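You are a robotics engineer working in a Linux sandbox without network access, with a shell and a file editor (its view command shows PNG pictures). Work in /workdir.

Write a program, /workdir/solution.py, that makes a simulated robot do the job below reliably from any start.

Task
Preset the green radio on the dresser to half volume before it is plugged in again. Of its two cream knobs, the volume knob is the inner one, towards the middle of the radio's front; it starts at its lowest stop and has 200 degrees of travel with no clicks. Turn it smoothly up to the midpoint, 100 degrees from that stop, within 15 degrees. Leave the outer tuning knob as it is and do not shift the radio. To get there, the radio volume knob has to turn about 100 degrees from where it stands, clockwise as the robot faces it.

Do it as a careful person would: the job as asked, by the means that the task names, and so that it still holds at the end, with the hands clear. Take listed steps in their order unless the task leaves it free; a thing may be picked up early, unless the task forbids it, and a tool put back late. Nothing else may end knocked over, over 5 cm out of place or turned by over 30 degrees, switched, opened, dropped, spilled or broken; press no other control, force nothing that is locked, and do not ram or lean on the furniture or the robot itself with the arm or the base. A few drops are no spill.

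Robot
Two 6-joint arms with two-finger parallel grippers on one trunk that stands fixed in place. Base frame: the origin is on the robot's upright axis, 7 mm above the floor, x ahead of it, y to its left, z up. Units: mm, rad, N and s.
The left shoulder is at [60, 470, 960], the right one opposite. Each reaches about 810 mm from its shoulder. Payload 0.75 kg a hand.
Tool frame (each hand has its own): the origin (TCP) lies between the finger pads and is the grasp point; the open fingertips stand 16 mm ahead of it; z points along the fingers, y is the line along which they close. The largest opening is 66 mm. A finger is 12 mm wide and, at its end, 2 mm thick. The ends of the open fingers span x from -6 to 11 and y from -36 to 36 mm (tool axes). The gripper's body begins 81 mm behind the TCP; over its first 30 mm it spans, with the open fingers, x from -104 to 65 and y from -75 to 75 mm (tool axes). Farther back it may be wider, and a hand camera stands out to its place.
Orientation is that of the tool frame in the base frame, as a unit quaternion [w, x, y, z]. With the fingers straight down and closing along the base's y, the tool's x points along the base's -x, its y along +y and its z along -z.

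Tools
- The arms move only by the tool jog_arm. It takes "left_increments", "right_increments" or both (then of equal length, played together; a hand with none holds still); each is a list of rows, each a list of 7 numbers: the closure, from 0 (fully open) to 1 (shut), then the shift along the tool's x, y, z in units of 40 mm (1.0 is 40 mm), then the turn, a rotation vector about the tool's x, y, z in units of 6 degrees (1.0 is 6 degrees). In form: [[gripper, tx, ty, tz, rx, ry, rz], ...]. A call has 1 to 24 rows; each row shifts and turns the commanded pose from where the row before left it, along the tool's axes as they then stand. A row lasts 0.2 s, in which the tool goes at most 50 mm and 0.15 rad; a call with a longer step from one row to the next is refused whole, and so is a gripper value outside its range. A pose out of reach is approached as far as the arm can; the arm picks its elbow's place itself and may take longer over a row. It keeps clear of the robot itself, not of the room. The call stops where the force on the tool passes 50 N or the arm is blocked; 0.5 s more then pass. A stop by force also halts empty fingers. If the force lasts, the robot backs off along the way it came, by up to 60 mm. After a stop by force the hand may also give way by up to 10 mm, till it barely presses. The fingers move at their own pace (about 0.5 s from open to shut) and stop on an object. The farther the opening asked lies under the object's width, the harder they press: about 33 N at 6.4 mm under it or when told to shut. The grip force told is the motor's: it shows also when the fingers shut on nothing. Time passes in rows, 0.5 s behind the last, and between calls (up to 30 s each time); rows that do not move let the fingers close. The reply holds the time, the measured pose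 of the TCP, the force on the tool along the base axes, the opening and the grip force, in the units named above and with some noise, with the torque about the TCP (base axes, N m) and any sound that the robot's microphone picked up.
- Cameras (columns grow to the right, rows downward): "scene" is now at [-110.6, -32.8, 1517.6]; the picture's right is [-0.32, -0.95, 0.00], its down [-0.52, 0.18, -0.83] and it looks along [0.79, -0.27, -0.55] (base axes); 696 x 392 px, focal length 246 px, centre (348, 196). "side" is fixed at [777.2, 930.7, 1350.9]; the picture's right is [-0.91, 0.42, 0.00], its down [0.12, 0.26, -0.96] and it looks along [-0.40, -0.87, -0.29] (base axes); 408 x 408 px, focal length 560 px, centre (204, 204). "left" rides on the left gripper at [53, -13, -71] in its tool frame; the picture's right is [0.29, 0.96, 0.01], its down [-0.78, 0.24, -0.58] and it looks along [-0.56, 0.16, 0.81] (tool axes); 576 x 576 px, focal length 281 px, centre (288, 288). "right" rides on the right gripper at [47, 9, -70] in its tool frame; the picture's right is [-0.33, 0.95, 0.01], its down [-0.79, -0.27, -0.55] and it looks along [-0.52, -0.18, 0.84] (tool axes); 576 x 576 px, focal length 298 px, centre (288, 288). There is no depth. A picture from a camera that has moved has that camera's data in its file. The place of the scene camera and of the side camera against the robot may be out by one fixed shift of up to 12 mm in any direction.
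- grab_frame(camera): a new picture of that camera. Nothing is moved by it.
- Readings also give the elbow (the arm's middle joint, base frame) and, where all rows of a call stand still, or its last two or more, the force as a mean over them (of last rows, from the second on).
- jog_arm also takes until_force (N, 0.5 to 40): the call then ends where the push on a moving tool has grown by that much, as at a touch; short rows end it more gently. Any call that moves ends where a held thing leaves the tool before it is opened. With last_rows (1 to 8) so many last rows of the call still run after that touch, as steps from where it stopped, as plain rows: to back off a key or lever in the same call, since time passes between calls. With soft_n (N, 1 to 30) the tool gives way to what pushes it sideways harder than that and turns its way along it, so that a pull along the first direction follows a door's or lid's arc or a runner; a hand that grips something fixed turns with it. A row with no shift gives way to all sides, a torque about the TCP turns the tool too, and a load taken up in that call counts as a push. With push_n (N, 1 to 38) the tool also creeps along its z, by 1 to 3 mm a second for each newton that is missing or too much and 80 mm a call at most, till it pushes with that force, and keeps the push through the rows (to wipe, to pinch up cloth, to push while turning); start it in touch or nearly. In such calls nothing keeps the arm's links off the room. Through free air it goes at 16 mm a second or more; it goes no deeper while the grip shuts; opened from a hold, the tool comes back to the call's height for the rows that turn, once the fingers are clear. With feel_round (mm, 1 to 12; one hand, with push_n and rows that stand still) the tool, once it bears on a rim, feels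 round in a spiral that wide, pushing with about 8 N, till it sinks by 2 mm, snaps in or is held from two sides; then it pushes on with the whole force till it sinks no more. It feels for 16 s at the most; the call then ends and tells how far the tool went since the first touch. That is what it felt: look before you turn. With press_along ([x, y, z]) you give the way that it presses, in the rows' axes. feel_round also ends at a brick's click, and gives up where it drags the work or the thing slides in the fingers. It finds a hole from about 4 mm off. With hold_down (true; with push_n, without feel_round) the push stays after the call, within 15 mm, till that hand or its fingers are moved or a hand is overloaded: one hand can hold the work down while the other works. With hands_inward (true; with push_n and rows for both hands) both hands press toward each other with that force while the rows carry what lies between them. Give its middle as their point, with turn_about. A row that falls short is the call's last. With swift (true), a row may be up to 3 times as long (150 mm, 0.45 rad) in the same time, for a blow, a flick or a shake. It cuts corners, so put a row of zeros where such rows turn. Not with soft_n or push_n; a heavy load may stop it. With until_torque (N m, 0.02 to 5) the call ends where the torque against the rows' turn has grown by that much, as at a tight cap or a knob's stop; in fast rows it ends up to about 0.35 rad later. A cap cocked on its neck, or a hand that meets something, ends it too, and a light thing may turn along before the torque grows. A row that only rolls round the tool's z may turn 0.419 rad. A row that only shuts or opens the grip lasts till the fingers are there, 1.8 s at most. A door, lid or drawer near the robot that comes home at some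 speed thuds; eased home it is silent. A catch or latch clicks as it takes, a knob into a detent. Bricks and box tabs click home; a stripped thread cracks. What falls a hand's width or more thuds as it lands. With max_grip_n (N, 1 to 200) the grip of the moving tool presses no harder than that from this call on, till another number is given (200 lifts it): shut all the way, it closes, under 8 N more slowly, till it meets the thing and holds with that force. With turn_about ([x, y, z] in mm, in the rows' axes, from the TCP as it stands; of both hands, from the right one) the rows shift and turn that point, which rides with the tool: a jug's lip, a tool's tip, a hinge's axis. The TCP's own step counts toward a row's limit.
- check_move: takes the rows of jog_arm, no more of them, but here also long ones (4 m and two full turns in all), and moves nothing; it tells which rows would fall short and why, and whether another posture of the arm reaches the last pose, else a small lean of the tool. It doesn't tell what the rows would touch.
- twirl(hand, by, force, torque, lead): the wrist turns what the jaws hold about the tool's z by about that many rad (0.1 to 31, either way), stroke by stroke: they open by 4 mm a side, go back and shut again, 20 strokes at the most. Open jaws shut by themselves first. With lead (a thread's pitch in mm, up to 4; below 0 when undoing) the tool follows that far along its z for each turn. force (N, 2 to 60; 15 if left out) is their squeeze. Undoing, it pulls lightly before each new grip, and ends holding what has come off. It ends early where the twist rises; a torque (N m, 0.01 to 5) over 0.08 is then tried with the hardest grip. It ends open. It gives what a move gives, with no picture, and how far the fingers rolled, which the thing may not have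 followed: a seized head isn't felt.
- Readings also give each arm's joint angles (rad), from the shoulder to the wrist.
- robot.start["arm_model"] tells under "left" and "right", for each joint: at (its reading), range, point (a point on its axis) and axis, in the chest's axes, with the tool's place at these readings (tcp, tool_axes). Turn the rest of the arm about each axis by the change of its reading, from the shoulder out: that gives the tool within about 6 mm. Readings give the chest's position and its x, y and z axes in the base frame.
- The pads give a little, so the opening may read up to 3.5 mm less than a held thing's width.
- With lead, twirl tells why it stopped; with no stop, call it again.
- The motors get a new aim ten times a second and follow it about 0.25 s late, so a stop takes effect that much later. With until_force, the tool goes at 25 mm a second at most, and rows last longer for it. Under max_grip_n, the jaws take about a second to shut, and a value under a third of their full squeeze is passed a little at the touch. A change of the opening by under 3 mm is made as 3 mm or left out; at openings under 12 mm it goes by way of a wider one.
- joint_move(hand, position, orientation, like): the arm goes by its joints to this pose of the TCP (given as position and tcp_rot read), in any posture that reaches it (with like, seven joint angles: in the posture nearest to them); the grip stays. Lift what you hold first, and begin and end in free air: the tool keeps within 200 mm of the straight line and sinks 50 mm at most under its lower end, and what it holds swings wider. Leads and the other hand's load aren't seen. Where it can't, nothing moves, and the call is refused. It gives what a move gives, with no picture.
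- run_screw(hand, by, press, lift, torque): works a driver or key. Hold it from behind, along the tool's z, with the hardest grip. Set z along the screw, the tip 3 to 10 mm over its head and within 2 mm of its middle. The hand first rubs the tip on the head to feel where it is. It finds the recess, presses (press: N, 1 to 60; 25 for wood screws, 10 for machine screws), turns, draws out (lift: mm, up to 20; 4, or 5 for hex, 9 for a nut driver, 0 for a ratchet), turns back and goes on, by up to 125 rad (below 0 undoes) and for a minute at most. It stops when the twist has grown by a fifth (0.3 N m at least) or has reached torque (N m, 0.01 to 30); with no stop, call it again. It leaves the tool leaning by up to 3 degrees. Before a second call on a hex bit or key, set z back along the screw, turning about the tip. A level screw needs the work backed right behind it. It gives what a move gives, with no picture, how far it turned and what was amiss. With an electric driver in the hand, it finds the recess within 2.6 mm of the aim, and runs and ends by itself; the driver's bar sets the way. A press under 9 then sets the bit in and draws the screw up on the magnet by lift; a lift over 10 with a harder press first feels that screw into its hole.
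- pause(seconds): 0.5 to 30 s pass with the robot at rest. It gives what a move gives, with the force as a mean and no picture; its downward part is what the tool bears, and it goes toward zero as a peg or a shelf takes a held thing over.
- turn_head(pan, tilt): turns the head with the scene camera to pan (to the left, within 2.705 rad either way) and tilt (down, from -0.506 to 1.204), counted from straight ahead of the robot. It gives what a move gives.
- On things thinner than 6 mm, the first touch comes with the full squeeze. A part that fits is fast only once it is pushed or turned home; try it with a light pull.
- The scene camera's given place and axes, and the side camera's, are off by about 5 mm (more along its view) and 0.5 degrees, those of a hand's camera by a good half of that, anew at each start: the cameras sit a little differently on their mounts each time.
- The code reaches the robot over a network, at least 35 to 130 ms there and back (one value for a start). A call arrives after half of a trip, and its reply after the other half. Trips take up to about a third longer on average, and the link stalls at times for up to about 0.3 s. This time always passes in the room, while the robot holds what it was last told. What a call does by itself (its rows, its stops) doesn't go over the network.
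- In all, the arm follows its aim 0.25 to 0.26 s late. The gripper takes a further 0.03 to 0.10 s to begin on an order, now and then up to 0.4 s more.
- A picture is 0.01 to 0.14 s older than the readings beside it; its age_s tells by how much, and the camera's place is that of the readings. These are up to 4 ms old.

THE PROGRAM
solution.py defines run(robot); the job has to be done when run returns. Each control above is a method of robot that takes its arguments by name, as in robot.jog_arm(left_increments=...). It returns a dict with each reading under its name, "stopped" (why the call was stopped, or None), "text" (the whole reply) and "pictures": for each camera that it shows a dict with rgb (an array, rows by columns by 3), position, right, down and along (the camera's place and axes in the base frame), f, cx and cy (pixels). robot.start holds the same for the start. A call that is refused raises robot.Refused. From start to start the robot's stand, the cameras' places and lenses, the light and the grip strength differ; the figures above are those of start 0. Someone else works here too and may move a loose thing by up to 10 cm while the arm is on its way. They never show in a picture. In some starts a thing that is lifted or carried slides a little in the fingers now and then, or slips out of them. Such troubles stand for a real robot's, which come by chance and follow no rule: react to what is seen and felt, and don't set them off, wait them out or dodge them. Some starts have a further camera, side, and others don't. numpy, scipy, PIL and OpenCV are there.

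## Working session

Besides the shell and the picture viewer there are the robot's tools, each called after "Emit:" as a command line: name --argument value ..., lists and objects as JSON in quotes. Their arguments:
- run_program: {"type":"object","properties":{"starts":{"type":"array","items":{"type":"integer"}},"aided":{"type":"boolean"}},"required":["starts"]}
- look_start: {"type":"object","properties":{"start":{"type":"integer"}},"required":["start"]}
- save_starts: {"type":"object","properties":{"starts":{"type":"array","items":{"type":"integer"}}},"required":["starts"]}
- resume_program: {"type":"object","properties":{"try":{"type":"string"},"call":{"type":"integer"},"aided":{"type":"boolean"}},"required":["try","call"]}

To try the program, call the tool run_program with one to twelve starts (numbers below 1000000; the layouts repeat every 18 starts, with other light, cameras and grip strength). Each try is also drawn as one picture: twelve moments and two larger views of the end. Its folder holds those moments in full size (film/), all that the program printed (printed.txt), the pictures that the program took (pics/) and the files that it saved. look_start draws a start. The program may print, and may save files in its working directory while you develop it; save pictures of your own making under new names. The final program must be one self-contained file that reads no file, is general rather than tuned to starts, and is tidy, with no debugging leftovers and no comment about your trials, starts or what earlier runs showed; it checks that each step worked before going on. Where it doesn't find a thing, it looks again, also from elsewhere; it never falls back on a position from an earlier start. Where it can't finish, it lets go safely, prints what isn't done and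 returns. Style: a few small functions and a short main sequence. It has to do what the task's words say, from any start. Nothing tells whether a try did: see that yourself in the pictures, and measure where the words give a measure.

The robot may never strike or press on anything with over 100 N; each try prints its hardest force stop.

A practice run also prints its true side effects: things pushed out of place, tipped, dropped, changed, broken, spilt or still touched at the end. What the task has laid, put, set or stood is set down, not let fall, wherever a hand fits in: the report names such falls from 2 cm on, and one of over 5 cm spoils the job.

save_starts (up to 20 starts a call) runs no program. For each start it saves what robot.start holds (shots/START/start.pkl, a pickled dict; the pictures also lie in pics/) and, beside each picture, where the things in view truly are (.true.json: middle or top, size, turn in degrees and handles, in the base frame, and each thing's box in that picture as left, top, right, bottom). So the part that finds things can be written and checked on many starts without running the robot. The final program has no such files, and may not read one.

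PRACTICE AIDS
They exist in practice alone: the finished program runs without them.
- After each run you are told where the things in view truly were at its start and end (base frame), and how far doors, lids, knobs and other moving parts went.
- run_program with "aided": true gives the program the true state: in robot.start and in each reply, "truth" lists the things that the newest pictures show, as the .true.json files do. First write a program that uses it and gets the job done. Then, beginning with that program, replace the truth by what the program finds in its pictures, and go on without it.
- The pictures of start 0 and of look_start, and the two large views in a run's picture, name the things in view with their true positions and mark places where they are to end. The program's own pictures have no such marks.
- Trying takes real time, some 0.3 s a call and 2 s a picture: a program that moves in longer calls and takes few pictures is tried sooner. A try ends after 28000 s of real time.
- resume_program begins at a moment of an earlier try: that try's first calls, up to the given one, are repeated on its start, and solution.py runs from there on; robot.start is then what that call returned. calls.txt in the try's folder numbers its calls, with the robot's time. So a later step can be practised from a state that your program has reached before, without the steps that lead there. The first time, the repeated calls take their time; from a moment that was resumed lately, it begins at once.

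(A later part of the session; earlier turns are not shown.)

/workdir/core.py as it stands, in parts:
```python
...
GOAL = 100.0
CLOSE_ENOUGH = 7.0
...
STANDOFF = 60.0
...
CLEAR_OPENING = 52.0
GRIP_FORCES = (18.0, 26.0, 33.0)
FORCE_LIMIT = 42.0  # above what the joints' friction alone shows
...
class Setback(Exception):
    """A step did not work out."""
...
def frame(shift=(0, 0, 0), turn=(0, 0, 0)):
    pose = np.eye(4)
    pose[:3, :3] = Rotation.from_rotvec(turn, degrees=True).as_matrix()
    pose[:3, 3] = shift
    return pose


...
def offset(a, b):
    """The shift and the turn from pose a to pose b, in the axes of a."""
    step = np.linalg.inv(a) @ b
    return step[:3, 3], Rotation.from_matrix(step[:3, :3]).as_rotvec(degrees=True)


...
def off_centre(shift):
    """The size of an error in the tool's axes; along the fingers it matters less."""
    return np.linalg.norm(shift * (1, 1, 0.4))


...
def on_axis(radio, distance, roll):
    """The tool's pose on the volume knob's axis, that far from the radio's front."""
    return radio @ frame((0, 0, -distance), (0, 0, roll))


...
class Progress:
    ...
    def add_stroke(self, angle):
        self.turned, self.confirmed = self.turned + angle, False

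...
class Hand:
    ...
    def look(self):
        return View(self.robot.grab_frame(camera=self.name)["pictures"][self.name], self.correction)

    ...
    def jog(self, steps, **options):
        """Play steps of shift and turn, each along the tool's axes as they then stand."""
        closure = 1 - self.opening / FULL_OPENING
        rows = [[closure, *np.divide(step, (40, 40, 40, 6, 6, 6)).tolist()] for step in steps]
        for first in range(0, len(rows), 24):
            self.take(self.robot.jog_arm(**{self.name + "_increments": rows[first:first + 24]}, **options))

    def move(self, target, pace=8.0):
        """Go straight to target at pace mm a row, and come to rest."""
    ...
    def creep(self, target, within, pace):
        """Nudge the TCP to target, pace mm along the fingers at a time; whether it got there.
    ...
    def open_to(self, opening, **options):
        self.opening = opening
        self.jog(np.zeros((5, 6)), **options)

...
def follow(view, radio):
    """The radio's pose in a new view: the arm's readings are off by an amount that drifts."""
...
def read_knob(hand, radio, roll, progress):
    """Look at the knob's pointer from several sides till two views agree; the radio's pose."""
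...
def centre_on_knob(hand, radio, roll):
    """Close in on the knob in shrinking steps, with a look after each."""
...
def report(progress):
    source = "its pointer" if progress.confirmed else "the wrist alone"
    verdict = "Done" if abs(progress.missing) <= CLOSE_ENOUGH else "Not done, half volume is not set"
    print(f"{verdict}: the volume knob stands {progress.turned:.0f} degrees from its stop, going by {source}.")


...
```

```bash
cd /workdir && cat core.py && cat devtail.py
```

```text
"""Turn the radio's volume knob from its lowest stop to half volume.

The head camera finds the radio. A hand's camera then steers the fingers onto the
knob, the wrist turns it in one stroke, and the knob's pointer confirms the result.
Poses are 4 x 4 matrices; lengths are in mm and angles in degrees, joints in rad.
"""
import itertools
from collections import namedtuple

import cv2
import numpy as np
from scipy.ndimage import gaussian_filter1d, map_coordinates
from scipy.optimize import least_squares
from scipy.spatial.transform import Rotation

GOAL = 100.0
CLOSE_ENOUGH = 7.0
ATTEMPTS = 5

# The radio's frame lies at the foot of the inner (volume) knob:
# x up, y towards the outer (tuning) knob, z into the radio.
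KNOB_SPACING = 60.0
KNOB_HEIGHT = 22.0
KNOB_PROFILE = [(17.95, 0.5), (17.95, 7.1), (14.25, 19.9), (12.85, 21.75)]  # radius, height
DIAL = np.array([[47, -20, 0], [73, -20, 0], [73, 80, 0], [47, 80, 0]], float)

# Places of the TCP in the radio's frame.
VIEWPOINTS = [(35, 0, -145), (60, 60, -175), (60, -60, -175)]
STANDOFF = 60.0
GRIP_DISTANCE = 25.0

# The outline of a fingertip in the tool's frame, with the fingers shut.
FINGER_EDGES = np.array([[[-14.7, 3.7, -20], [-1.35, -0.1, 16]],
                         [[-1.35, -0.1, 16], [8.25, -0.1, 16]],
                         [[8.4, 4.0, 14], [11.25, 10.0, 0]]])
FULL_OPENING = 66.0
CLEAR_OPENING = 52.0
GRIP_FORCES = (18.0, 26.0, 33.0)
FORCE_LIMIT = 42.0  # above what the joints' friction alone shows
JOINT_MARGINS = (0.05, 0.05, 0.2, 0.25, 0.2, 0.25)
RESTS = [(230, 440, 1150), (200, 560, 1130)]  # of the left hand, mirrored for the right

Patch = namedtuple("Patch", "centre size stretch")


class Setback(Exception):
    """A step did not work out."""


# ---------------------------------------------------------------- geometry

def frame(shift=(0, 0, 0), turn=(0, 0, 0)):
    pose = np.eye(4)
    pose[:3, :3] = Rotation.from_rotvec(turn, degrees=True).as_matrix()
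    pose[:3, 3] = shift
    return pose


def frame_of_axes(origin, axes):
    return frame(origin, Rotation.from_matrix(np.transpose(axes)).as_rotvec(degrees=True))


def place(pose, points):
    return np.asarray(points, float) @ pose[:3, :3].T + pose[:3, 3]


def offset(a, b):
    """The shift and the turn from pose a to pose b, in the axes of a."""
    step = np.linalg.inv(a) @ b
    return step[:3, 3], Rotation.from_matrix(step[:3, :3]).as_rotvec(degrees=True)


def unit(v):
    return v / np.linalg.norm(v, axis=-1, keepdims=True)


def circle(count):
    angles = np.arange(count) * 2 * np.pi / count
    return np.column_stack([np.cos(angles), np.sin(angles)])


def wrap(angle):
    return (angle + 180) % 360 - 180


def off_centre(shift):
    """The size of an error in the tool's axes; along the fingers it matters less."""
    return np.linalg.norm(shift * (1, 1, 0.4))


def upright(origin, heading):
    """A pose with x straight up and z level, along heading."""
    up, inward = np.array([0.0, 0.0, 1.0]), unit(heading * (1, 1, 0))
    return frame_of_axes(origin, [up, np.cross(inward, up), inward])


def on_axis(radio, distance, roll):
    """The tool's pose on the volume knob's axis, that far from the radio's front."""
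    return radio @ frame((0, 0, -distance), (0, 0, roll))


def tool_pose(reading, name):
    w, x, y, z = reading[name + "_tcp_rot"]
    return frame(reading[name + "_position"], Rotation.from_quat([x, y, z, w]).as_rotvec(degrees=True))


# ---------------------------------------------------------------- seeing

class View:
    """A picture with its camera; correction shifts the camera along its own axes."""

    def __init__(self, picture, correction=(0, 0, 0)):
        axes = [picture[key] for key in ("right", "down", "along")]
        self.pose = frame_of_axes(picture["position"], axes) @ frame(correction)
        self.focal = picture["f"]
        self.centre = np.array([picture["cx"], picture["cy"]]) - 0.5
        self.rgb = cv2.GaussianBlur(np.asarray(picture["rgb"], np.float32), (0, 0), 0.7)

    def project(self, pose, points):
        seen = place(np.linalg.inv(self.pose) @ pose, points)
        return self.centre + self.focal * seen[..., :2] / np.maximum(seen[..., 2:], 1.0)

    def ray(self, pixel):
        return self.pose[:3, :3] @ np.append((pixel - self.centre) / self.focal, 1.0)

    def colours(self, pixels):
        where = [pixels[..., 1], pixels[..., 0]]
        return np.stack([map_coordinates(self.rgb[..., c], where, order=1) for c in range(3)], -1)

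    def edge(self, pose, a, b, count):
        """Points on the edge from a to b, and its normal in the picture at each."""
        along = unit(np.subtract(*self.project(pose, [b, a])))
        return np.linspace(a, b, count + 2)[1:-1], np.tile([along[1], -along[0]], (count, 1))


def is_green(rgb):
    return rgb[..., 1] > 1.03 * rgb[..., 0] + 5


def radio_parts():
    """Points that span the volume knob, the tuning knob and the dial."""
    knob = np.vstack([np.insert(radius * circle(72), 2, -height, axis=1) for radius, height in KNOB_PROFILE])
    return knob, knob + (0, KNOB_SPACING, 0), DIAL


def patch_of(contour):
    m = cv2.moments(contour)
    area = max(m["m00"], 1e-6)
    narrow, wide = np.linalg.eigvalsh([[m["mu20"], m["mu11"]], [m["mu11"], m["mu02"]]]).clip(1e-6)
    return Patch(np.array([m["m10"], m["m01"]]) / area, np.sqrt(area), np.sqrt(wide / narrow))


def cream_patches(view):
    """Convex pale patches on green that show at several levels of brightness."""
    groups = []
    for level in range(60, 252, 6):
        mask = (view.rgb[..., 0] > level).astype(np.uint8)
        for contour in cv2.findContours(mask, cv2.RETR_LIST, cv2.CHAIN_APPROX_NONE)[0]:
            area = -cv2.contourArea(contour, oriented=True)  # holes come out negative
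            if area < 25 or area < 0.85 * cv2.contourArea(cv2.convexHull(contour)):
                continue
            patch, rim = patch_of(contour), contour[:, 0]
            around = rim + (2 + 0.08 * patch.size) * unit(rim - patch.centre)
            if is_green(view.colours(around)).mean() < 0.55:
                continue
            for group in groups:
                if np.linalg.norm(group[-1].centre - patch.centre) < 0.3 * group[-1].size:
                    group.append(patch)
                    break
            else:
                groups.append([patch])
    return [group[len(group) // 2] for group in groups if len(group) > 1]


def pose_from_patches(view, patches):
    """The pose of an upright radio whose parts show as these patches, or None."""
    volume, tuning, _ = patches
    ray = view.ray(volume.centre)
    depth = view.focal * KNOB_SPACING / np.linalg.norm(tuning.centre - volume.centre)
    guess = upright(view.pose[:3, 3] + depth * ray, ray)
    parts = radio_parts()

    def misfit(x):
        errors = [x[4:] * volume.size / 200]
        for part, seen in zip(parts, patches):
            pixels = view.project(guess @ frame(x[:3], x[3:]), part)
            drawn = patch_of(cv2.convexHull(pixels.astype(np.float32)))
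            errors += [drawn.centre - seen.centre, [0.3 * (drawn.size - seen.size)]]
        return np.concatenate(errors)

    def slopes(x):
        return np.column_stack([misfit(x + step) - misfit(x - step) for step in 0.5 * np.eye(6)])

    fit = least_squares(misfit, np.zeros(6), slopes, x_scale=10, max_nfev=30)
    return guess @ frame(fit.x[:3], fit.x[3:]) if np.abs(fit.fun).max() < 0.25 * volume.size else None


def outline(view, radio):
    """Points on the outlines of the radio's parts, their normals in the picture and their names."""
    pieces = []
    for name, knob in zip(("volume", "tuning"), radio_parts()):
        outermost = np.argmax(view.project(radio, knob) @ circle(36).T, axis=0)
        pieces.append((knob[outermost], circle(36), [name] * 36))
    for a, b, (name, count) in zip(DIAL, np.roll(DIAL, -1, axis=0), [("dial end", 6), ("dial side", 22)] * 2):
        pieces.append((*view.edge(radio, a, b, count), [name] * count))
    return [np.concatenate(column) for column in zip(*pieces)]


def find_edges(view, pixels, normals, reach):
    """The sharpest step from cream to green along each normal, and whether there is one."""
    steps = np.arange(-reach, reach + 0.01, 0.25)
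    line = pixels[:, None] + steps[:, None] * normals[:, None]
    inside, outside, beyond = (view.colours(line + k * normals[:, None]) for k in (-1, 1, 2.5))
    drop = (inside - outside)[..., 0]
    onto_green = drop * is_green(beyond)
    peak, at = onto_green.max(axis=1), steps[onto_green.argmax(axis=1)]
    weight = np.maximum(drop - 0.6 * peak[:, None], 0) * (np.abs(steps - at[:, None]) < 2.5) + 1e-9
    edges = pixels + (weight @ steps / weight.sum(axis=1))[:, None] * normals
    return edges, (peak > 8) & (np.abs(at) < reach - 0.6)


def fit_outline(view, guess, reaches, slack):
    """The radio's pose that matches the picture, or None; slack is how well guess knows the turn."""
    x = np.zeros(7)  # shift, turn, and how far blur widens the outlines

    def gaps(x):
        return ((edges - view.project(guess @ frame(x[:3], x[3:6]), points)) * normals).sum(axis=1) - x[6]

    for reach in reaches:
        radio = guess @ frame(x[:3], x[3:6])
        points, normals, names = outline(view, radio)
        edges, found = find_edges(view, view.project(radio, points), normals, reach)
        x = least_squares(lambda x: np.r_[gaps(x)[found], x[:3] / 100, x[3:6] / slack, 3 * x[6]],
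                          x, loss="cauchy" if reach < 6 else "soft_l1", f_scale=reach / 6).x
    matched = found & (np.abs(gaps(x)) < 1.0)
    # The two knobs look alike: only the other knob or an end of the dial tells which one this is.
    if matched[names == "volume"].mean() < 0.6 or matched[np.isin(names, ["tuning", "dial end"])].sum() < 4:
        return None
    return guess @ frame(x[:3], x[3:6])


def find_radio(view):
    """Search the whole picture for two knobs under a dial; the radio's pose, or None."""
    patches = cream_patches(view)
    for dial in (p for p in patches if p.stretch >= 1.7):
        knobs = [p for p in patches if p.stretch < 1.7 and 0.3 < p.size / dial.size < 1.3
                 and np.linalg.norm(p.centre - dial.centre) < 2.5 * dial.size]
        for volume, tuning in itertools.permutations(knobs, 2):
            if np.linalg.det([dial.centre - volume.centre, tuning.centre - volume.centre]) <= 0:
                continue
            radio = pose_from_patches(view, (volume, tuning, dial))
            if radio is not None:
                radio = fit_outline(view, radio, (max(3, volume.size / 5), 3, 3), slack=5)
            if radio is not None:
                return radio
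    return None


def pointer_angle(view, radio):
    """Where the line on the volume knob points, clockwise from straight up; None if too faint."""
    rays = circle(360)[:, None, None]
    along, across = np.arange(2.5, 10.6, 0.4)[:, None], np.arange(-2.1, 2.2, 0.3)[:, None, None]
    spots = rays * along + rays[..., ::-1] * (-1, 1) * across
    strips = view.colours(view.project(radio, np.insert(spots, 2, -KNOB_HEIGHT, axis=-1)))
    slope = np.median(strips[:, 2:] - strips[:, :-2], axis=2)
    ridge = gaussian_filter1d(np.sqrt(slope.var(axis=1).sum(axis=1)), 2, mode="wrap")
    angle = int(ridge.argmax())
    rival = np.roll(ridge, -angle)[45:-45].max()
    return angle if ridge[angle] > 1.8 * (rival + 0.1) else None


def camera_correction(mount, tool, opening, views):
    """How far a hand's camera sits from its given place, by where the fingertips show in views.

    mount is any view of that camera and tool the hand's pose that goes with it.
    """
    pieces = [mount.edge(tool, *ends[::side], 10) for side in (-1, 1)
              for ends in (FINGER_EDGES + (0, opening / 2, 0)) * (1, side, 1)]
    points, normals = (np.concatenate(column) for column in zip(*pieces))
    grid = np.array(list(itertools.product(range(-10, 11), repeat=3)))
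    best = np.zeros(3)
    for step, gap in ((1.3, 2.5), (0.5, 1.2), (0.15, 0.8)):
        tried = best + step * grid
        pixels = mount.project(tool, points - tried[:, None])
        contrast = np.zeros(len(tried))
        for view in views:
            inside, outside = (np.log(view.colours(pixels + k * normals) + 20) for k in (-gap, gap))
            contrast += np.tanh(3 * np.abs(outside - inside).max(axis=-1)).mean(axis=1) / len(views)
        best = tried[contrast.argmax()]
    if contrast.max() < 0.45:
        raise Setback("the fingertips do not show clearly in the hand's camera")
    return mount.pose[:3, :3].T @ tool[:3, :3] @ best


class Progress:
    """How far the volume knob stands from its lowest stop, where it starts."""

    def __init__(self):
        self.turned, self.confirmed, self.pointer_at_stop = 0.0, False, None

    @property
    def missing(self):
        return GOAL - self.turned

    def add_stroke(self, angle):
        self.turned, self.confirmed = self.turned + angle, False

    def see_pointer(self, angle):
        if self.pointer_at_stop is None:
            self.pointer_at_stop = angle - self.turned
        else:
            self.turned, self.confirmed = GOAL + wrap(angle - self.pointer_at_stop - GOAL), True


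# ---------------------------------------------------------------- moving

class Hand:
    """One arm with its gripper and camera."""

    def __init__(self, robot, name):
        self.robot, self.name, self.reading = robot, name, robot.start
        self.model = robot.start["arm_model"][name]
        self.chest = frame_of_axes(robot.start["chest position"], robot.start["chest axes"])
        self.shoulder = place(self.chest, self.model["point"][1])
        self.opening = FULL_OPENING
        self.correction = np.zeros(3)
        self.way_back = None
        self.outings = 0

    @property
    def pose(self):
        return tool_pose(self.reading, self.name)

    @property
    def width(self):
        return self.reading[self.name + "_width"]

    @property
    def joints(self):
        return self.reading[self.name + "_joint angles"]

    def look(self):
        return View(self.robot.grab_frame(camera=self.name)["pictures"][self.name], self.correction)

    def calibrate(self, views):
        start = self.robot.start
        mount, tool = View(start["pictures"][self.name]), tool_pose(start, self.name)
        self.correction = camera_correction(mount, tool, self.width, views)

    def take(self, reading):
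        self.reading = reading
        if reading["stopped"]:
            raise Setback(f"the {self.name} arm was stopped: {reading['stopped']}")

    def jog(self, steps, **options):
        """Play steps of shift and turn, each along the tool's axes as they then stand."""
        closure = 1 - self.opening / FULL_OPENING
        rows = [[closure, *np.divide(step, (40, 40, 40, 6, 6, 6)).tolist()] for step in steps]
        for first in range(0, len(rows), 24):
            self.take(self.robot.jog_arm(**{self.name + "_increments": rows[first:first + 24]}, **options))

    def move(self, target, pace=8.0):
        """Go straight to target at pace mm a row, and come to rest."""
        shift, turn = offset(self.pose, target)
        count = int(max(np.linalg.norm(shift) / pace, np.linalg.norm(turn) / 6)) + 1
        steps = [np.r_[place(frame(turn=-turn * i / count), shift), turn] / count for i in range(count)]
        self.jog(steps + [np.zeros(6)])
        shift, turn = offset(self.pose, target)
        if np.linalg.norm(shift) > 45 or np.linalg.norm(turn) > 12:
            raise Setback(f"the {self.name} hand fell short of its aim")

    def creep(self, target, within, pace):
        """Nudge the TCP to target, pace mm along the fingers at a time; whether it got there.

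        The joints' friction makes the hand stray as it sets off, so each nudge also steers it back.
        """
        for _ in range(24):
            shift, _ = offset(self.pose, target)
            if off_centre(shift) < within:
                return True
            self.jog([np.r_[0.8 * shift[:2], np.clip(0.8 * shift[2], -pace, pace), 0, 0, 0], np.zeros(6)])
            if np.linalg.norm(self.reading[self.name + "_wrist_force"]) > FORCE_LIMIT:
                raise Setback(f"the {self.name} hand presses on something")
        return False

    def open_to(self, opening, **options):
        self.opening = opening
        self.jog(np.zeros((5, 6)), **options)

    def swing(self, target, joints):
        x, y, z, w = Rotation.from_matrix(target[:3, :3]).as_quat().tolist()
        self.take(self.robot.joint_move(hand=self.name, position=target[:3, 3].tolist(),
                                        orientation=[w, x, y, z], like=[float(q) for q in joints]))

    def reach_out(self, target, joints):
        """Swing from the place of rest to target, and remember the way back."""
        way_back = target, self.pose, self.joints
        self.outings += 1
        self.swing(target, joints)
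        self.way_back = way_back

    def withdraw(self):
        if self.way_back is not None:
            entry, rest, joints = self.way_back
            self.opening = FULL_OPENING
            self.move(entry, pace=15)
            self.swing(rest, joints)
            self.way_back = None

    def step_aside(self, rest):
        self.withdraw()
        self.move(frame(np.multiply(rest, (1, np.sign(self.shoulder[1]), 1)), (0, 180, 0)), pace=30)

    def pose_at(self, joints):
        pose = self.chest
        for axis, point, at, angle in zip(self.model["axis"], self.model["point"], self.model["at"], joints):
            pose = pose @ frame(point, np.degrees(angle - at) * np.array(axis)) @ frame(np.negative(point))
        return pose @ frame_of_axes(self.model["tcp"], self.model["tool_axes"])

    def postures(self, targets, wrist):
        """Joint angles that lead through targets well within the joints' ranges, or None."""
        low, high = np.transpose(self.model["range"])
        moving = np.eye(7)[high > low]
        low, high = moving @ low, moving @ high

        def misfit(x, target):
            shift, turn = offset(self.pose_at(x @ moving), target)
            return np.r_[shift, 4 * turn]

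        x, path = np.clip(moving @ np.r_[self.joints[:4], wrist], low, high), []
        for target in targets:
            fit = least_squares(misfit, x, args=(target,), bounds=(low, high), max_nfev=60)
            x = fit.x
            if fit.cost > 1 or (np.minimum(x - low, high - x) < JOINT_MARGINS).any():
                return None
            path.append(x @ moving)
        return path


# ---------------------------------------------------------------- the job

def survey(robot):
    """Look round with the head till the radio shows; its pose."""
    for tilt, pan in itertools.product((0.65, 0.35, 0.95), (0.0, 0.6, -0.6, 1.2, -1.2)):
        robot.turn_head(pan=pan, tilt=tilt)
        radio = find_radio(View(robot.grab_frame(camera="scene")["pictures"]["scene"]))
        if radio is not None:
            return upright(radio[:3, 3], radio[:3, 2])
    raise Setback("the head camera does not find the radio")


def choose_hand(hands, radio):
    """The hand, its roll at the middle of the stroke and its posture at the first viewpoint."""
    wrist = place(radio, (0, 0, -270))
    ranked = sorted(hands, key=lambda hand: (hand.outings // 2, np.linalg.norm(hand.shoulder - wrist)))
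    for hand, roll in itertools.product(ranked, (0, -25, 25, -50, 50, -75, 75)):
        targets = [radio @ frame(VIEWPOINTS[0], (0, 0, roll))]
        targets += [on_axis(radio, STANDOFF, roll + side * GOAL / 2) for side in (1, -1)]
        for seed in ((-2, 1, 0), (2, 1, 0), (0.5, -1, 2.5), (-0.5, -1, -2.5)):
            path = hand.postures(targets, seed)
            if path:
                return hand, roll, path[0]
    raise Setback("neither hand reaches the volume knob")


def face_radio(hand, radio, roll, joints):
    """Bring the hand in front of the radio and find the radio with the hand's own camera."""
    at_rest = hand.look()
    hand.reach_out(radio @ frame(VIEWPOINTS[0], (0, 0, roll)), joints)
    hand.calibrate([at_rest, hand.look()])
    hand.opening = CLEAR_OPENING
    for viewpoint in VIEWPOINTS:
        hand.move(radio @ frame(viewpoint, (0, 0, roll)), pace=20)
        seen = find_radio(hand.look())
        if seen is not None:
            hand.move(on_axis(seen, STANDOFF + 35, roll))
            return follow(hand.look(), seen)
    raise Setback("the hand's camera does not find the radio")


def follow(view, radio):
    """The radio's pose in a new view: the arm's readings are off by an amount that drifts."""
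    for reaches in ((12, 5, 3), (30, 12, 5, 3)):
        seen = fit_outline(view, radio, reaches, slack=1)
        if seen is not None:
            return seen
    raise Setback("the volume knob is not where it was last seen")


def read_knob(hand, radio, roll, progress):
    """Look at the knob's pointer from several sides till two views agree; the radio's pose."""
    angles = []
    for side in (1, 0.5, 0, -0.5, -1):
        hand.move(on_axis(radio, STANDOFF, roll + side * GOAL / 2))
        view = hand.look()
        radio = follow(view, radio)
        angle = pointer_angle(view, radio)
        if angle is None:
            continue
        gap = min((wrap(other - angle) for other in angles), key=abs, default=180)
        if abs(gap) <= 6:
            progress.see_pointer(angle + gap / 2)
            break
        angles.append(angle)
    return radio


def centre_on_knob(hand, radio, roll):
    """Close in on the knob in shrinking steps, with a look after each."""
    for distance in (STANDOFF, GRIP_DISTANCE + 20, GRIP_DISTANCE + 9):
        hand.move(on_axis(radio, distance, roll))
        radio = follow(hand.look(), radio)
    for _ in range(5):
        hand.creep(on_axis(radio, GRIP_DISTANCE, roll), within=0.5, pace=6)
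        radio = follow(hand.look(), radio)
        if off_centre(offset(hand.pose, on_axis(radio, GRIP_DISTANCE, roll))[0]) < 0.9:
            return
    raise Setback("the fingers do not centre on the volume knob")


def twist(hand, progress, force):
    """Grip the knob and turn it by what is missing, in one stroke that eases in and out."""
    hand.open_to(0, max_grip_n=force)
    if not 22 < hand.width < 39:
        raise Setback(f"the fingers closed to {hand.width} mm, which is not the knob")
    before = hand.pose
    shares = np.sin(np.linspace(0, np.pi, 26)[1:-1]) ** 0.5
    try:
        hand.jog([(0, 0, 0, 0, 0, step) for step in progress.missing * shares / shares.sum()])
    finally:
        progress.add_stroke(offset(before, hand.pose)[1][2])


def let_go(hand):
    """Open the fingers and draw them straight off the knob."""
    hand.open_to(CLEAR_OPENING)
    if not hand.creep(hand.pose @ frame((0, 0, -KNOB_HEIGHT)), within=3, pace=3):
        raise Setback("the hand does not come off the knob")


def set_volume(hand, radio, roll, progress):
    """Turn the knob to the goal; if it lags behind the fingers, go on with a firmer grip."""
    radio = read_knob(hand, radio, roll, progress)
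    for force in GRIP_FORCES:
        if abs(progress.missing) <= CLOSE_ENOUGH:
            return
        try:
            centre_on_knob(hand, radio, roll - np.copysign(GOAL / 2, progress.missing))
            twist(hand, progress, force)
        finally:
            let_go(hand)
        before, radio = radio, read_knob(hand, radio, roll, progress)
        moved = np.linalg.norm(offset(before, radio)[0])
        if moved > 8:
            print(f"The radio seems to have shifted by {moved:.0f} mm.")
    if abs(progress.missing) > CLOSE_ENOUGH:
        raise Setback("the knob does not follow the fingers")


def report(progress):
    source = "its pointer" if progress.confirmed else "the wrist alone"
    verdict = "Done" if abs(progress.missing) <= CLOSE_ENOUGH else "Not done, half volume is not set"
    print(f"{verdict}: the volume knob stands {progress.turned:.0f} degrees from its stop, going by {source}.")


def run(robot):
    hands, progress = [Hand(robot, "left"), Hand(robot, "right")], Progress()
    for attempt in range(ATTEMPTS):
        try:
            for hand in hands:
                hand.step_aside(RESTS[attempt % len(RESTS)])
            radio = survey(robot)
            hand, roll, joints = choose_hand(hands, radio)
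            radio = face_radio(hand, radio, roll, joints)
            set_volume(hand, radio, roll, progress)
            break
        except (Setback, robot.Refused) as trouble:
            print(f"Attempt {attempt + 1} of {ATTEMPTS} ended early: {trouble}.")
    try:
        for hand in hands:
            hand.withdraw()
    except (Setback, robot.Refused) as trouble:
        print(f"The hand is not back at rest: {trouble}.")
    report(progress)


# ======== development wrapper ========
import pickle
np.set_printoptions(precision=1, suppress=True, linewidth=200)
_LOG, _TXT, _S = [], [], {}
def _p(*a): _TXT.append(' '.join(str(x) for x in a))
class _Proxy:
    def __init__(s, r): s.r = r; s.start = r.start; s.Refused = r.Refused; _LOG.append(('start', {}, r.start))
    def __getattr__(s, n):
        def call(**k):
            r = getattr(s.r, n)(**k); _LOG.append((n, k, r))
            h = k.get('hand') or ('left' if 'left_increments' in k else 'right' if 'right_increments' in k else None)
            if h:
                _S['tool'] = tool_pose(r, h)
                rel = offset(_S['radio'], _S['tool']) if 'radio' in _S else (_S['tool'][:3, 3],)
                _p(r['time_s'], n[:3], h[0], len(k.get(h + '_increments', [])), *rel, 'F', np.array(r[h + '_wrist_force']), 'Tz %.2f' % (_S['tool'][:3, 2] @ r[h + '_torque']), 'w', r[h + '_width'], r[h + '_finger_force'], r['stopped'] or '',
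                   np.degrees(r[h + '_joint angles']).round() if n == 'joint_move' or 'max_grip_n' in k else '', *[l for l in r['text'].split('\n') if 'sound' in l or 'short' in l])
            return r
        return call
_fit = fit_outline
def fit_outline(view, guess, reaches, slack):
    out = _fit(view, guess, reaches, slack); _LOG.append(('fit', dict(guess=guess, cam=view.pose, reaches=reaches, slack=slack), out))
    if out is None: _p('   fit NONE')
    else:
        _S['radio'] = out; _p('   fit change', *offset(guess, out), 'tool', *offset(out, _S['tool']), 'ptr', pointer_angle(view, out))
    return out
_run = run
def run(robot):
    try: _run(_Proxy(robot))
    finally:
        pickle.dump(_LOG, open('log.pkl', 'wb')); open('dev.txt', 'w').write('\n'.join(_TXT) + '\n')
```

```bash
cd /workdir && ls runs && sed 's/  */ /g; s/\[ /[/g; s/ Tz [-0-9.]*//; s/fit change/fit/' runs/006*5/dev.txt | head -120
```

```text
003_start0
004_start1
004_start11
004_start14
004_start16
004_start25
004_start3
004_start4
004_start5
004_start6
004_start7
004_start8
004_start9
005_start0
005_start5
006_start23
006_start41
006_start5
006_start7
006_start8
3.6 jog l 15 [233.2 442.4 1147.9] F [10.6 -2.8 7. ] w 65.9 0.0 
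6.2 jog r 10 [232.4 -441.4 1149.2] F [8. 3.3 7.3] w 65.9 0.0 
 fit [5.8 1.9 -7.6] [-0.8 1.2 -0.7] tool [198.1 490.8 -261.1] [-115.8 -19.4 117.4] ptr None
11.1 joi l 0 [27.8 -3.3 -144.4] [0.6 0.6 -0.9] F [-0.8 1.1 4.3] w 65.9 0.0 [58. 40. 0. 83. -123. 50. -44.]
13.1 jog l 2 [27.7 0.6 -145.3] [-0.3 0.7 -0.3] F [-0.5 -0.3 3.4] w 51.8 0.1 
 fit [0.6 -0.2 -1.9] [3. 0.6 0.9] tool [22.2 9.1 -152.4] [-1.8 -1.2 -2.5] ptr 358
15.8 jog l 9 [0.1 1.9 -98.9] [-0.5 -0.3 -0.2] F [-13.2 16.1 4.8] w 51.8 0.1 
 fit [-1.5 3.2 0.2] [0. -0.1 -0.1] tool [1.4 -1.3 -99.1] [-0.6 -0.2 -0.1] ptr 359
18.5 jog l 10 [-0.1 0.8 -60. ] [0.1 0. 49.9] F [-13.6 15.1 4.5] w 51.8 0.1 
 fit [-1.4 1.5 -0.5] [0.1 -0.1 -0.1] tool [1.3 -0.8 -59.5] [0. 0.1 50. ] ptr 2
20.6 jog l 6 [-1.6 -0.7 -58.3] [0.2 -0.4 25.4] F [-13.5 16.9 5.9] w 51.8 0.0 
 fit [-0.1 0. -0.1] [0. -0.1 0. ] tool [-1.6 -0.7 -58.2] [0.2 -0.3 25.4] ptr 2
24.2 jog l 14 [-1.8 -0.1 -58.7] [-0.2 -0.1 -49.8] F [-0.4 1.1 3.9] w 51.8 0.1 
 fit [-0.1 0.4 -0.1] [-0.2 -0.3 -0. ] tool [-2. -0.3 -58.7] [-0.1 0.3 -49.8] ptr 2
25.7 jog l 3 [2.6 1.5 -46.6] [-0.1 0.1 -50.2] F [-17.6 19.2 5. ] w 51.8 0.0 
 fit [-0.8 0.1 0.2] [-0. -0.1 0. ] tool [3.3 1.3 -46.8] [-0.1 0.2 -50.2] ptr 359
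27.1 jog l 3 [-0.6 -0.4 -34.1] [0. -0. -50.] F [-17.7 19.8 5.4] w 51.8 0.0 
 fit [-0.2 0.7 -0.1] [0. -0.1 -0.1] tool [-0.4 -1.1 -33.9] [-0.1 0.1 -50. ] ptr 0
28.3 jog l 2 [-0.6 -0.2 -28. ] [-0.1 0. -49.9] F [-17.5 20.3 5.5] w 51.8 0.1 
29.3 jog l 2 [0.9 -0.8 -25.5] [-0.1 0. -49.9] F [-18.4 18.9 6.8] w 51.8 0.0 
30.3 jog l 2 [-0. 0.1 -24.4] [-0.1 0.1 -50. ] F [-17.8 19.6 6.6] w 51.8 0.0 
 fit [-0.8 0.1 0.2] [0.1 -0.1 -0. ] tool [0.7 -0.1 -24.6] [-0.2 0.2 -50. ] ptr 359
32.9 jog l 5 [-0.1 -0.1 -24.5] [-0.3 0.3 -50. ] F [-12.9 14.4 6.7] w 32.8 16.0 [51. 67. 0. 35. -109. 35. -20.]
38.3 jog l 24 [-0.1 0.3 -24.2] [0.1 0.5 49.5] F [4.7 -6.3 0.9] w 32.8 15.6 
40.2 jog l 5 [0.1 0.7 -24.1] [0.1 0.5 49.7] F [4.3 -5.6 1.5] w 51.8 0.0 
41.2 jog l 2 [-13.1 -0.2 -26.4] [-0.4 -0.1 50.4] F [14.7 -14.4 -2.2] w 51.8 1.2 
42.3 jog l 2 [-15.2 -1.6 -27.5] [-0.4 -0.8 50.8] F [21. -19.5 -8.8] w 51.8 1.1 
43.3 jog l 2 [-11.2 2.7 -31.7] [-0.8 -1.9 51.2] F [14.7 -14.8 -9.7] w 51.8 0.4 
44.6 jog l 2 [-1.8 1.6 -34.6] [-0.8 -1.9 51.2] F [20.6 -22.3 -9.5] w 51.8 0.0 
45.6 jog l 2 [-0.2 -0. -37.3] [-0.8 -1.7 51.2] F [21.3 -23. -9.8] w 51.8 0.1 
46.6 jog l 2 [-0.4 1.3 -40.3] [-0.8 -1.7 51.2] F [21.1 -23.5 -10. ] w 51.8 0.0 
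48.0 jog l 4 [2.7 -1.5 -60.2] [0.4 0.5 50.2] F [18.9 -22.2 -7.7] w 51.8 0.0 
 fit [-0.1 0.1 0.2] [0.1 0.1 -0. ] tool [1.8 -0.5 -60.3] [-0.1 -0.1 50.2] ptr 97
50.0 jog l 6 [4. -0.7 -60.3] [0.1 0.3 25.2] F [-1.5 2.9 -5.1] w 51.8 0.1 
 fit [0.2 0.1 0.2] [0.1 -0.1 -0. ] tool [3.7 -0.9 -60.5] [-0. 0.4 25.2] ptr 98
52.4 jog l 8 [30.4 2.5 -153.3] [-2. -0.3 -2.7] F [12.3 -17.2 -7.4] w 65.9 0.0 
55.7 joi l 0 [174.5 -359.6 -540.6] [-119.2 -14.6 114.7] F [9.5 -2.5 6.8] w 65.9 0.0 [9. -30. 0. 102. 0. 110. 8.]
```

```bash
cd /workdir && sed 's/  */ /g; s/\[ /[/g; s/ Tz [-0-9.]*//; s/fit change/fit/; s/ w 5[0-9.]* 0.[0-9] *$//' runs/006_start23/dev.txt | sed -n 13,60p; cat kin.py
```

```text
24.4 jog l 14 [-0.5 0.8 -59.8] [-0.1 -0.2 -50.2] F [0.3 1.1 3.9]
 fit [0.9 0.3 -0.1] [-0.2 0.1 -0. ] tool [-1.3 0.7 -59.7] [0.2 -0.2 -50.2] ptr 357
25.7 jog l 3 [0.2 2.4 -47.4] [-0.2 0.1 -49.7] F [-16.7 17.6 6.1]
 fit [-0.4 0.4 0.1] [0. -0.1 -0.1] tool [0.5 2. -47.5] [-0.2 0.2 -49.7] ptr 357
27.1 jog l 3 [1. 0. -33.8] [-0.2 0. -50. ] F [-18.3 19.9 6.1]
 fit [-0.8 0.2 -0.1] [0.1 -0.1 -0.1] tool [1.7 -0.3 -33.7] [-0.3 0.1 -49.9] ptr 359
28.3 jog l 2 [-0.3 -0.5 -27.7] [-0.3 0.1 -49.9] F [-18.7 19.2 7.4]
29.3 jog l 2 [0.6 0.4 -24.9] [-0.3 0.1 -49.9] F [-19.5 19.5 6.2]
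30.3 jog l 2 [0.5 -0.5 -24.5] [-0.3 0.1 -49.9] F [-12.1 10.7 5.5]
31.4 jog l 2 [0.3 -0.4 -24.5] [-0.2 0.1 -50. ] F [-11.5 11.7 7. ]
32.4 jog l 2 [0.3 -0.4 -24.5] [-0.2 0.1 -50. ] F [-11.1 11.9 6. ]
33.4 jog l 2 [1. -0.2 -24.5] [-0.4 0.2 -50.1] F [1.3 -2.4 4.2]
34.4 jog l 2 [1. -0.2 -24.5] [-0.4 0.2 -50.1] F [-0.6 0.8 3.4]
35.6 jog l 2 [-1.3 0. -24.8] [-0.4 0.2 -50.1] F [4.6 -5.4 2.2]
36.6 jog l 2 [-3.1 0.1 -25.1] [-0.3 -0. -49.8] F [6.3 -5.8 2.6]
37.7 jog l 2 [-4.4 -0.1 -25.3] [-0.2 -0.2 -49.8] F [-0.9 1. 2.1]
38.7 jog l 2 [-4.9 -0.4 -25.3] [-0. -0.3 -49.7] F [2.7 -2.2 -0.4]
39.7 jog l 2 [-6.2 -1.1 -25.4] [0.2 -0.6 -49.6] F [4.7 -4.4 -2.5]
40.8 jog l 2 [-2.1 -0.7 -24.9] [0.6 -0.7 -49.5] F [-9.8 11.1 0.4]
41.8 jog l 2 [-0.8 0.2 -25. ] [0.5 -0.7 -49.4] F [-9.6 11.9 0.5]
42.8 jog l 2 [0.1 0.1 -24.8] [0.6 -0.7 -49.5] F [-9.8 12.2 0.1]
 fit [-1.2 0.4 -0.2] [-0.1 -0.3 0. ] tool [1.1 -0.3 -24.6] [0.5 -0.4 -49.5] ptr 359
44.0 jog l 2 [1.5 0.2 -24.8] [0.5 -0.4 -49.6] F [2.6 -2.4 -0.1]
45.0 jog l 2 [1.5 0.8 -25.2] [0.5 -0.4 -49.6] F [0.8 -0.5 -0.5]
46.0 jog l 2 [0.6 1.3 -25.5] [0.2 -0.3 -49.7] F [11. -10.5 -2.3]
47.1 jog l 2 [-0.5 1.4 -25.6] [0.2 -0.4 -49.7] F [10.5 -12.6 -2.2]
48.1 jog l 2 [-0.5 1.4 -25.6] [0.2 -0.4 -49.7] F [-0.6 -0.4 -0.8]
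49.1 jog l 2 [-0.5 0.1 -24.9] [0.3 -0.3 -49.8] F [2.1 -5. -2. ]
50.1 jog l 2 [-0.5 0.1 -24.9] [0.3 -0.3 -49.8] F [3.2 -4.5 -1.1]
51.1 jog l 2 [-0.5 0.1 -24.9] [0.3 -0.3 -49.6] F [2.8 -4.6 -2.7]
52.2 jog l 2 [-0.5 0.1 -24.9] [0.3 -0.3 -49.6] F [3.3 -4.9 -3.8]
53.2 jog l 2 [-4.6 -0.6 -25.4] [0.5 -0.6 -49.5] F [13.9 -15.8 -5.3]
54.2 jog l 2 [-5.1 -0.9 -25.2] [0.6 -1. -49.2] F [-6.8 6.2 -3.4]
55.2 jog l 2 [-4. -1. -25.1] [0.8 -1.1 -49. ] F [-5.8 5.1 -3.5]
56.4 jog l 2 [-3.3 -0.8 -24.7] [0.9 -1.3 -49. ] F [-4.9 4.2 -4. ]
57.4 jog l 2 [0.2 -0.8 -23.8] [1. -1.1 -49. ] F [-4.4 5.7 -4.3]
58.4 jog l 2 [0.7 -0.2 -24.2] [0.9 -1.1 -49.1] F [17.3 -18.3 -8.5]
59.4 jog l 2 [-2.8 0.6 -25.2] [0.8 -1.2 -49. ] F [16. -17.9 -8.6]
60.4 jog l 2 [-3.2 0.4 -25.1] [1. -1.4 -48.9] F [13.1 -13.3 -9. ]
61.5 jog l 2 [-3.9 0. -25.2] [1. -1.6 -48.8] F [11.1 -12.6 -9.2]
62.5 jog l 2 [-1.2 -0.3 -25.2] [1.2 -1.5 -48.7] F [10.8 -11.8 -10.5]
63.5 jog l 2 [-0.7 -0.6 -25.1] [1.3 -1.7 -48.6] F [-0.4 1. -7.5]
64.5 jog l 2 [-0.7 -0.6 -25.1] [1.3 -1.7 -48.6] F [-0.8 0.3 -7.2]
65.5 jog l 2 [1.4 0.8 -25.5] [1.2 -1.7 -48.7] F [-0.1 1.2 -7.1]
66.6 jog l 2 [1.5 1.2 -25.5] [1.1 -1.6 -48.7] F [-0.9 0.2 -6.8]
67.6 jog l 2 [1.9 1.3 -25.4] [0.9 -1.5 -48.8] F [-0.2 -1.2 -6.1]
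 fit [-0.5 -0.1 -0. ] [-0.1 -0.1 -0. ] tool [2.4 1.4 -25.4] [0.9 -1.4 -48.8] ptr 359
68.8 jog l 2 [0.7 1.4 -25.6] [0.8 -1.4 -48.8] F [7.2 -10.9 -9.2]
import numpy as np
from scipy.spatial.transform import Rotation as Rot
from scipy.optimize import least_squares
def fk(m,q,chest=np.array([0,0,960.])):
    R=np.eye(3);t=np.zeros(3);pts=[]
    for a,p,q0,qi in zip(m['axis'],m['point'],m['at'],q):
        pts.append(R@p+t+chest)
        r=Rot.from_rotvec(np.array(a)*(qi-q0)).as_matrix()
        t=t+R@(p-r@p);R=R@r
    return R@m['tcp']+t+chest,R@np.array(m['tool_axes']).T,np.array(pts)
def iks(m,p,R,n=30):
    idx=[0,1,3,4,5,6];lo,hi=np.array(m['range'])[idx].T;out=[]
    rng=np.random.default_rng(0)
    def f(x):
        q=np.zeros(7);q[idx]=x;a,b,_=fk(m,q)
        return np.r_[a-p,200*Rot.from_matrix(b@R.T).as_rotvec()]
    for _ in range(n):
        r=least_squares(f,rng.uniform(lo,hi),bounds=(lo,hi),max_nfev=60)
        if r.cost<.1 and not any(np.abs(r.x-o).max()<.05 for o in out): out.append(r.x)
    return out
```

```bash
cd /workdir && cp core.py core_v6.py && python - <<'EOF'
import re
s=open('core.py').read()

s=s.replace('''STANDOFF = 60.0
GRIP_DISTANCE = 25.0
''','''STANDOFF = 60.0
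APPROACH = (STANDOFF, 45.0, 35.0)
GRIP_STATIONS = [(30, 0), (26.5, 0.6), (25.5, 0.8), (24.5, 1), (23.5, 1.4), (22.5, 2)]  # distance, tolerance
''')

s=s.replace('''def off_centre(shift):
    """The size of an error in the tool's axes; along the fingers it matters less."""
    return np.linalg.norm(shift * (1, 1, 0.4))


''','')

a=s.index('    def creep(self'); b=s.index('    def open_to(')
s=s[:a]+'''    def advance(self, target):
        """Take a small step to target, but never back: reversing joints make the hand stray."""
        shift, _ = offset(self.pose, target)
        self.jog([np.r_[0.8 * shift[:2], np.clip(shift[2], 0.5, 6), 0, 0, 0], np.zeros(6)])
        if np.linalg.norm(self.reading[self.name + "_wrist_force"]) > FORCE_LIMIT:
            raise Setback(f"the {self.name} hand presses on something")

    def roll(self, angle, count):
        """Turn about the fingers' axis in count rows that ease in and out."""
        shares = np.sin(np.linspace(0, np.pi, count + 2)[1:-1]) ** 0.5
        self.jog([(0, 0, 0, 0, 0, step) for step in angle * shares / shares.sum()])

'''+s[b:]

a=s.index('def centre_on_knob'); b=s.index('def report(')
s=s[:a]+'''def centre_on_knob(hand, radio, roll):
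    """Close in on the knob in shrinking steps, with a look after each."""
    for distance in APPROACH:
        hand.move(on_axis(radio, distance, roll))
        radio = follow(hand.look(), radio)
    for distance, tolerance in GRIP_STATIONS:
        hand.advance(on_axis(radio, distance, roll))
        radio = follow(hand.look(), radio)
        error, _ = offset(hand.pose, on_axis(radio, distance, roll))
        if np.linalg.norm(error[:2]) < tolerance and abs(error[2]) < 2.5:
            return
    raise Setback("the fingers do not centre on the volume knob")


def twist(hand, progress, force):
    """Grip the knob and turn it by what is missing, in one smooth stroke."""
    hand.open_to(0, max_grip_n=force)
    if not 22 < hand.width < 39:
        raise Setback(f"the fingers closed to {hand.width} mm, which is not the knob")
    before = hand.pose
    try:
        hand.roll(progress.missing, 24)
    finally:
        progress.add_stroke(offset(before, hand.pose)[1][2])


def release(hand, level):
    """Open the fingers and bring them beside the knob, where they miss it if the arm sags."""
    hand.open_to(CLEAR_OPENING)
    if hand.width < CLEAR_OPENING - 4:
        raise Setback("the fingers do not open")
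    hand.roll(offset(hand.pose, level)[1][2], 8)


def back_off(hand):
    hand.open_to(CLEAR_OPENING)
    hand.move(hand.pose @ frame((0, 0, -30)), pace=5)


def set_volume(hand, radio, roll, progress):
    """Turn the knob to the goal; if it lags behind the fingers, go on with a firmer grip."""
    radio = read_knob(hand, radio, roll, progress)
    for force in GRIP_FORCES:
        if abs(progress.missing) <= CLOSE_ENOUGH:
            return
        try:
            centre_on_knob(hand, radio, roll - np.copysign(GOAL / 2, progress.missing))
            twist(hand, progress, force)
            release(hand, on_axis(radio, 0, roll))
        finally:
            back_off(hand)
        before, radio = radio, read_knob(hand, radio, roll, progress)
        moved = np.linalg.norm(offset(before, radio)[0])
        if moved > 8:
            print(f"The radio seems to have shifted by {moved:.0f} mm.")
    if abs(progress.missing) > CLOSE_ENOUGH:
        raise Setback("the knob does not follow the fingers")


'''+s[b:]
open('core.py','w').write(s)
EOF
cat core.py devtail.py > solution.py && python -c "import solution"
```

```text
(no output)
```

Emit:
run_program --starts '[5,23,41,8]'

```text
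start 5: the program ran to its end; ended at 57 s after 39 calls; force stops 0; side effects: none; picture: runs/007_start5/film.png
truly, at the start (base frame, mm): radio volume knob middle [626.0, -68.0, 957.0], turned to 0.0 degrees (shut 0.0, open 200.0); radio tuning knob middle [605.0, -124.0, 957.0], turned to 0.0 degrees (shut 0.0, open 280.0); kitchen radio middle [694.0, -59.0, 980.0], turned -111.0 degrees
truly, at the end (base frame, mm): radio volume knob middle [626.0, -68.0, 957.0], turned to 99.3 degrees (shut 0.0, open 200.0)
truly, parts that move: radio volume knob turns from 0 (shut) to 200 (open) degrees: 0 at the start, 0 to 99.3 on the way, 99.3 at the end; radio tuning knob turns from 0 (shut) to 280 (open) degrees: 0 at the start, 0 to 0 on the way, 0 at the end; left dresser drawer slides from 0 (shut) to 323 (open) mm: 0 at the start, 0 to 0 on the way, 0 at the end
Done: the volume knob stands 100 degrees from its stop, going by its pointer.

start 23: the program ran to its end; ended at 58 s after 39 calls; force stops 0; side effects: none; picture: runs/007_start23/film.png
truly, at the start (base frame, mm): radio volume knob middle [626.0, -68.0, 957.0], turned to 0.0 degrees (shut 0.0, open 200.0); radio tuning knob middle [605.0, -124.0, 957.0], turned to 0.0 degrees (shut 0.0, open 280.0); kitchen radio middle [694.0, -59.0, 980.0], turned -111.0 degrees; radio cord middle [728.0, -208.0, 914.0]
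truly, at the end (base frame, mm): radio volume knob middle [626.0, -68.0, 957.0], turned to 99.5 degrees (shut 0.0, open 200.0)
truly, parts that move: radio volume knob turns from 0 (shut) to 200 (open) degrees: 0 at the start, 0 to 99.5 on the way, 99.5 at the end; radio tuning knob turns from 0 (shut) to 280 (open) degrees: 0 at the start, 0 to 0 on the way, 0 at the end; left dresser drawer slides from 0 (shut) to 323 (open) mm: 0 at the start, 0 to 0 on the way, 0 at the end
Done: the volume knob stands 100 degrees from its stop, going by its pointer.

start 41: the program ran to its end; ended at 90 s after 72 calls; force stops 0; side effects: none; picture: runs/007_start41/film.png
truly, at the start (base frame, mm): radio volume knob middle [626.0, -68.0, 957.0], turned to 0.0 degrees (shut 0.0, open 200.0); radio tuning knob middle [605.0, -124.0, 957.0], turned to 0.0 degrees (shut 0.0, open 280.0); kitchen radio middle [694.0, -59.0, 980.0], turned -111.0 degrees
truly, at the end (base frame, mm): radio volume knob middle [626.0, -68.0, 957.0], turned to 99.3 degrees (shut 0.0, open 200.0)
truly, parts that move: radio volume knob turns from 0 (shut) to 200 (open) degrees: 0 at the start, 0 to 99.3 on the way, 99.3 at the end; radio tuning knob turns from 0 (shut) to 280 (open) degrees: 0 at the start, 0 to 0 on the way, 0 at the end; left dresser drawer slides from 0 (shut) to 323 (open) mm: 0 at the start, 0 to 0 on the way, 0 at the end
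Attempt 1 of 5 ended early: the volume knob is not where it was last seen.
Attempt 2 of 5 ended early: it found no way there; nothing moved.
Done: the volume knob stands 98 degrees from its stop, going by its pointer.

start 8: the program ran to its end; ended at 54 s after 37 calls; force stops 0; side effects: none; picture: runs/007_start8/film.png
truly, at the start (base frame, mm): radio volume knob middle [579.0, -108.0, 950.0], turned to 0.0 degrees (shut 0.0, open 200.0); radio tuning knob middle [552.0, -162.0, 950.0], turned to 0.0 degrees (shut 0.0, open 280.0); kitchen radio middle [647.0, -107.0, 973.0], turned -117.0 degrees; radio cord middle [658.0, -242.0, 907.0]; radio plug middle [658.0, -305.0, 904.0], turned 160.0 degrees
truly, at the end (base frame, mm): radio volume knob middle [579.0, -109.0, 950.0], turned to 99.9 degrees (shut 0.0, open 200.0)
truly, parts that move: radio volume knob turns from 0 (shut) to 200 (open) degrees: 0 at the start, 0 to 99.9 on the way, 99.9 at the end; radio tuning knob turns from 0 (shut) to 280 (open) degrees: 0 at the start, 0 to 0 on the way, 0 at the end; left dresser drawer slides from 0 (shut) to 323 (open) mm: 0 at the start, 0 to 0 on the way, 0 at the end
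Done: the volume knob stands 98 degrees from its stop, going by its pointer.
```

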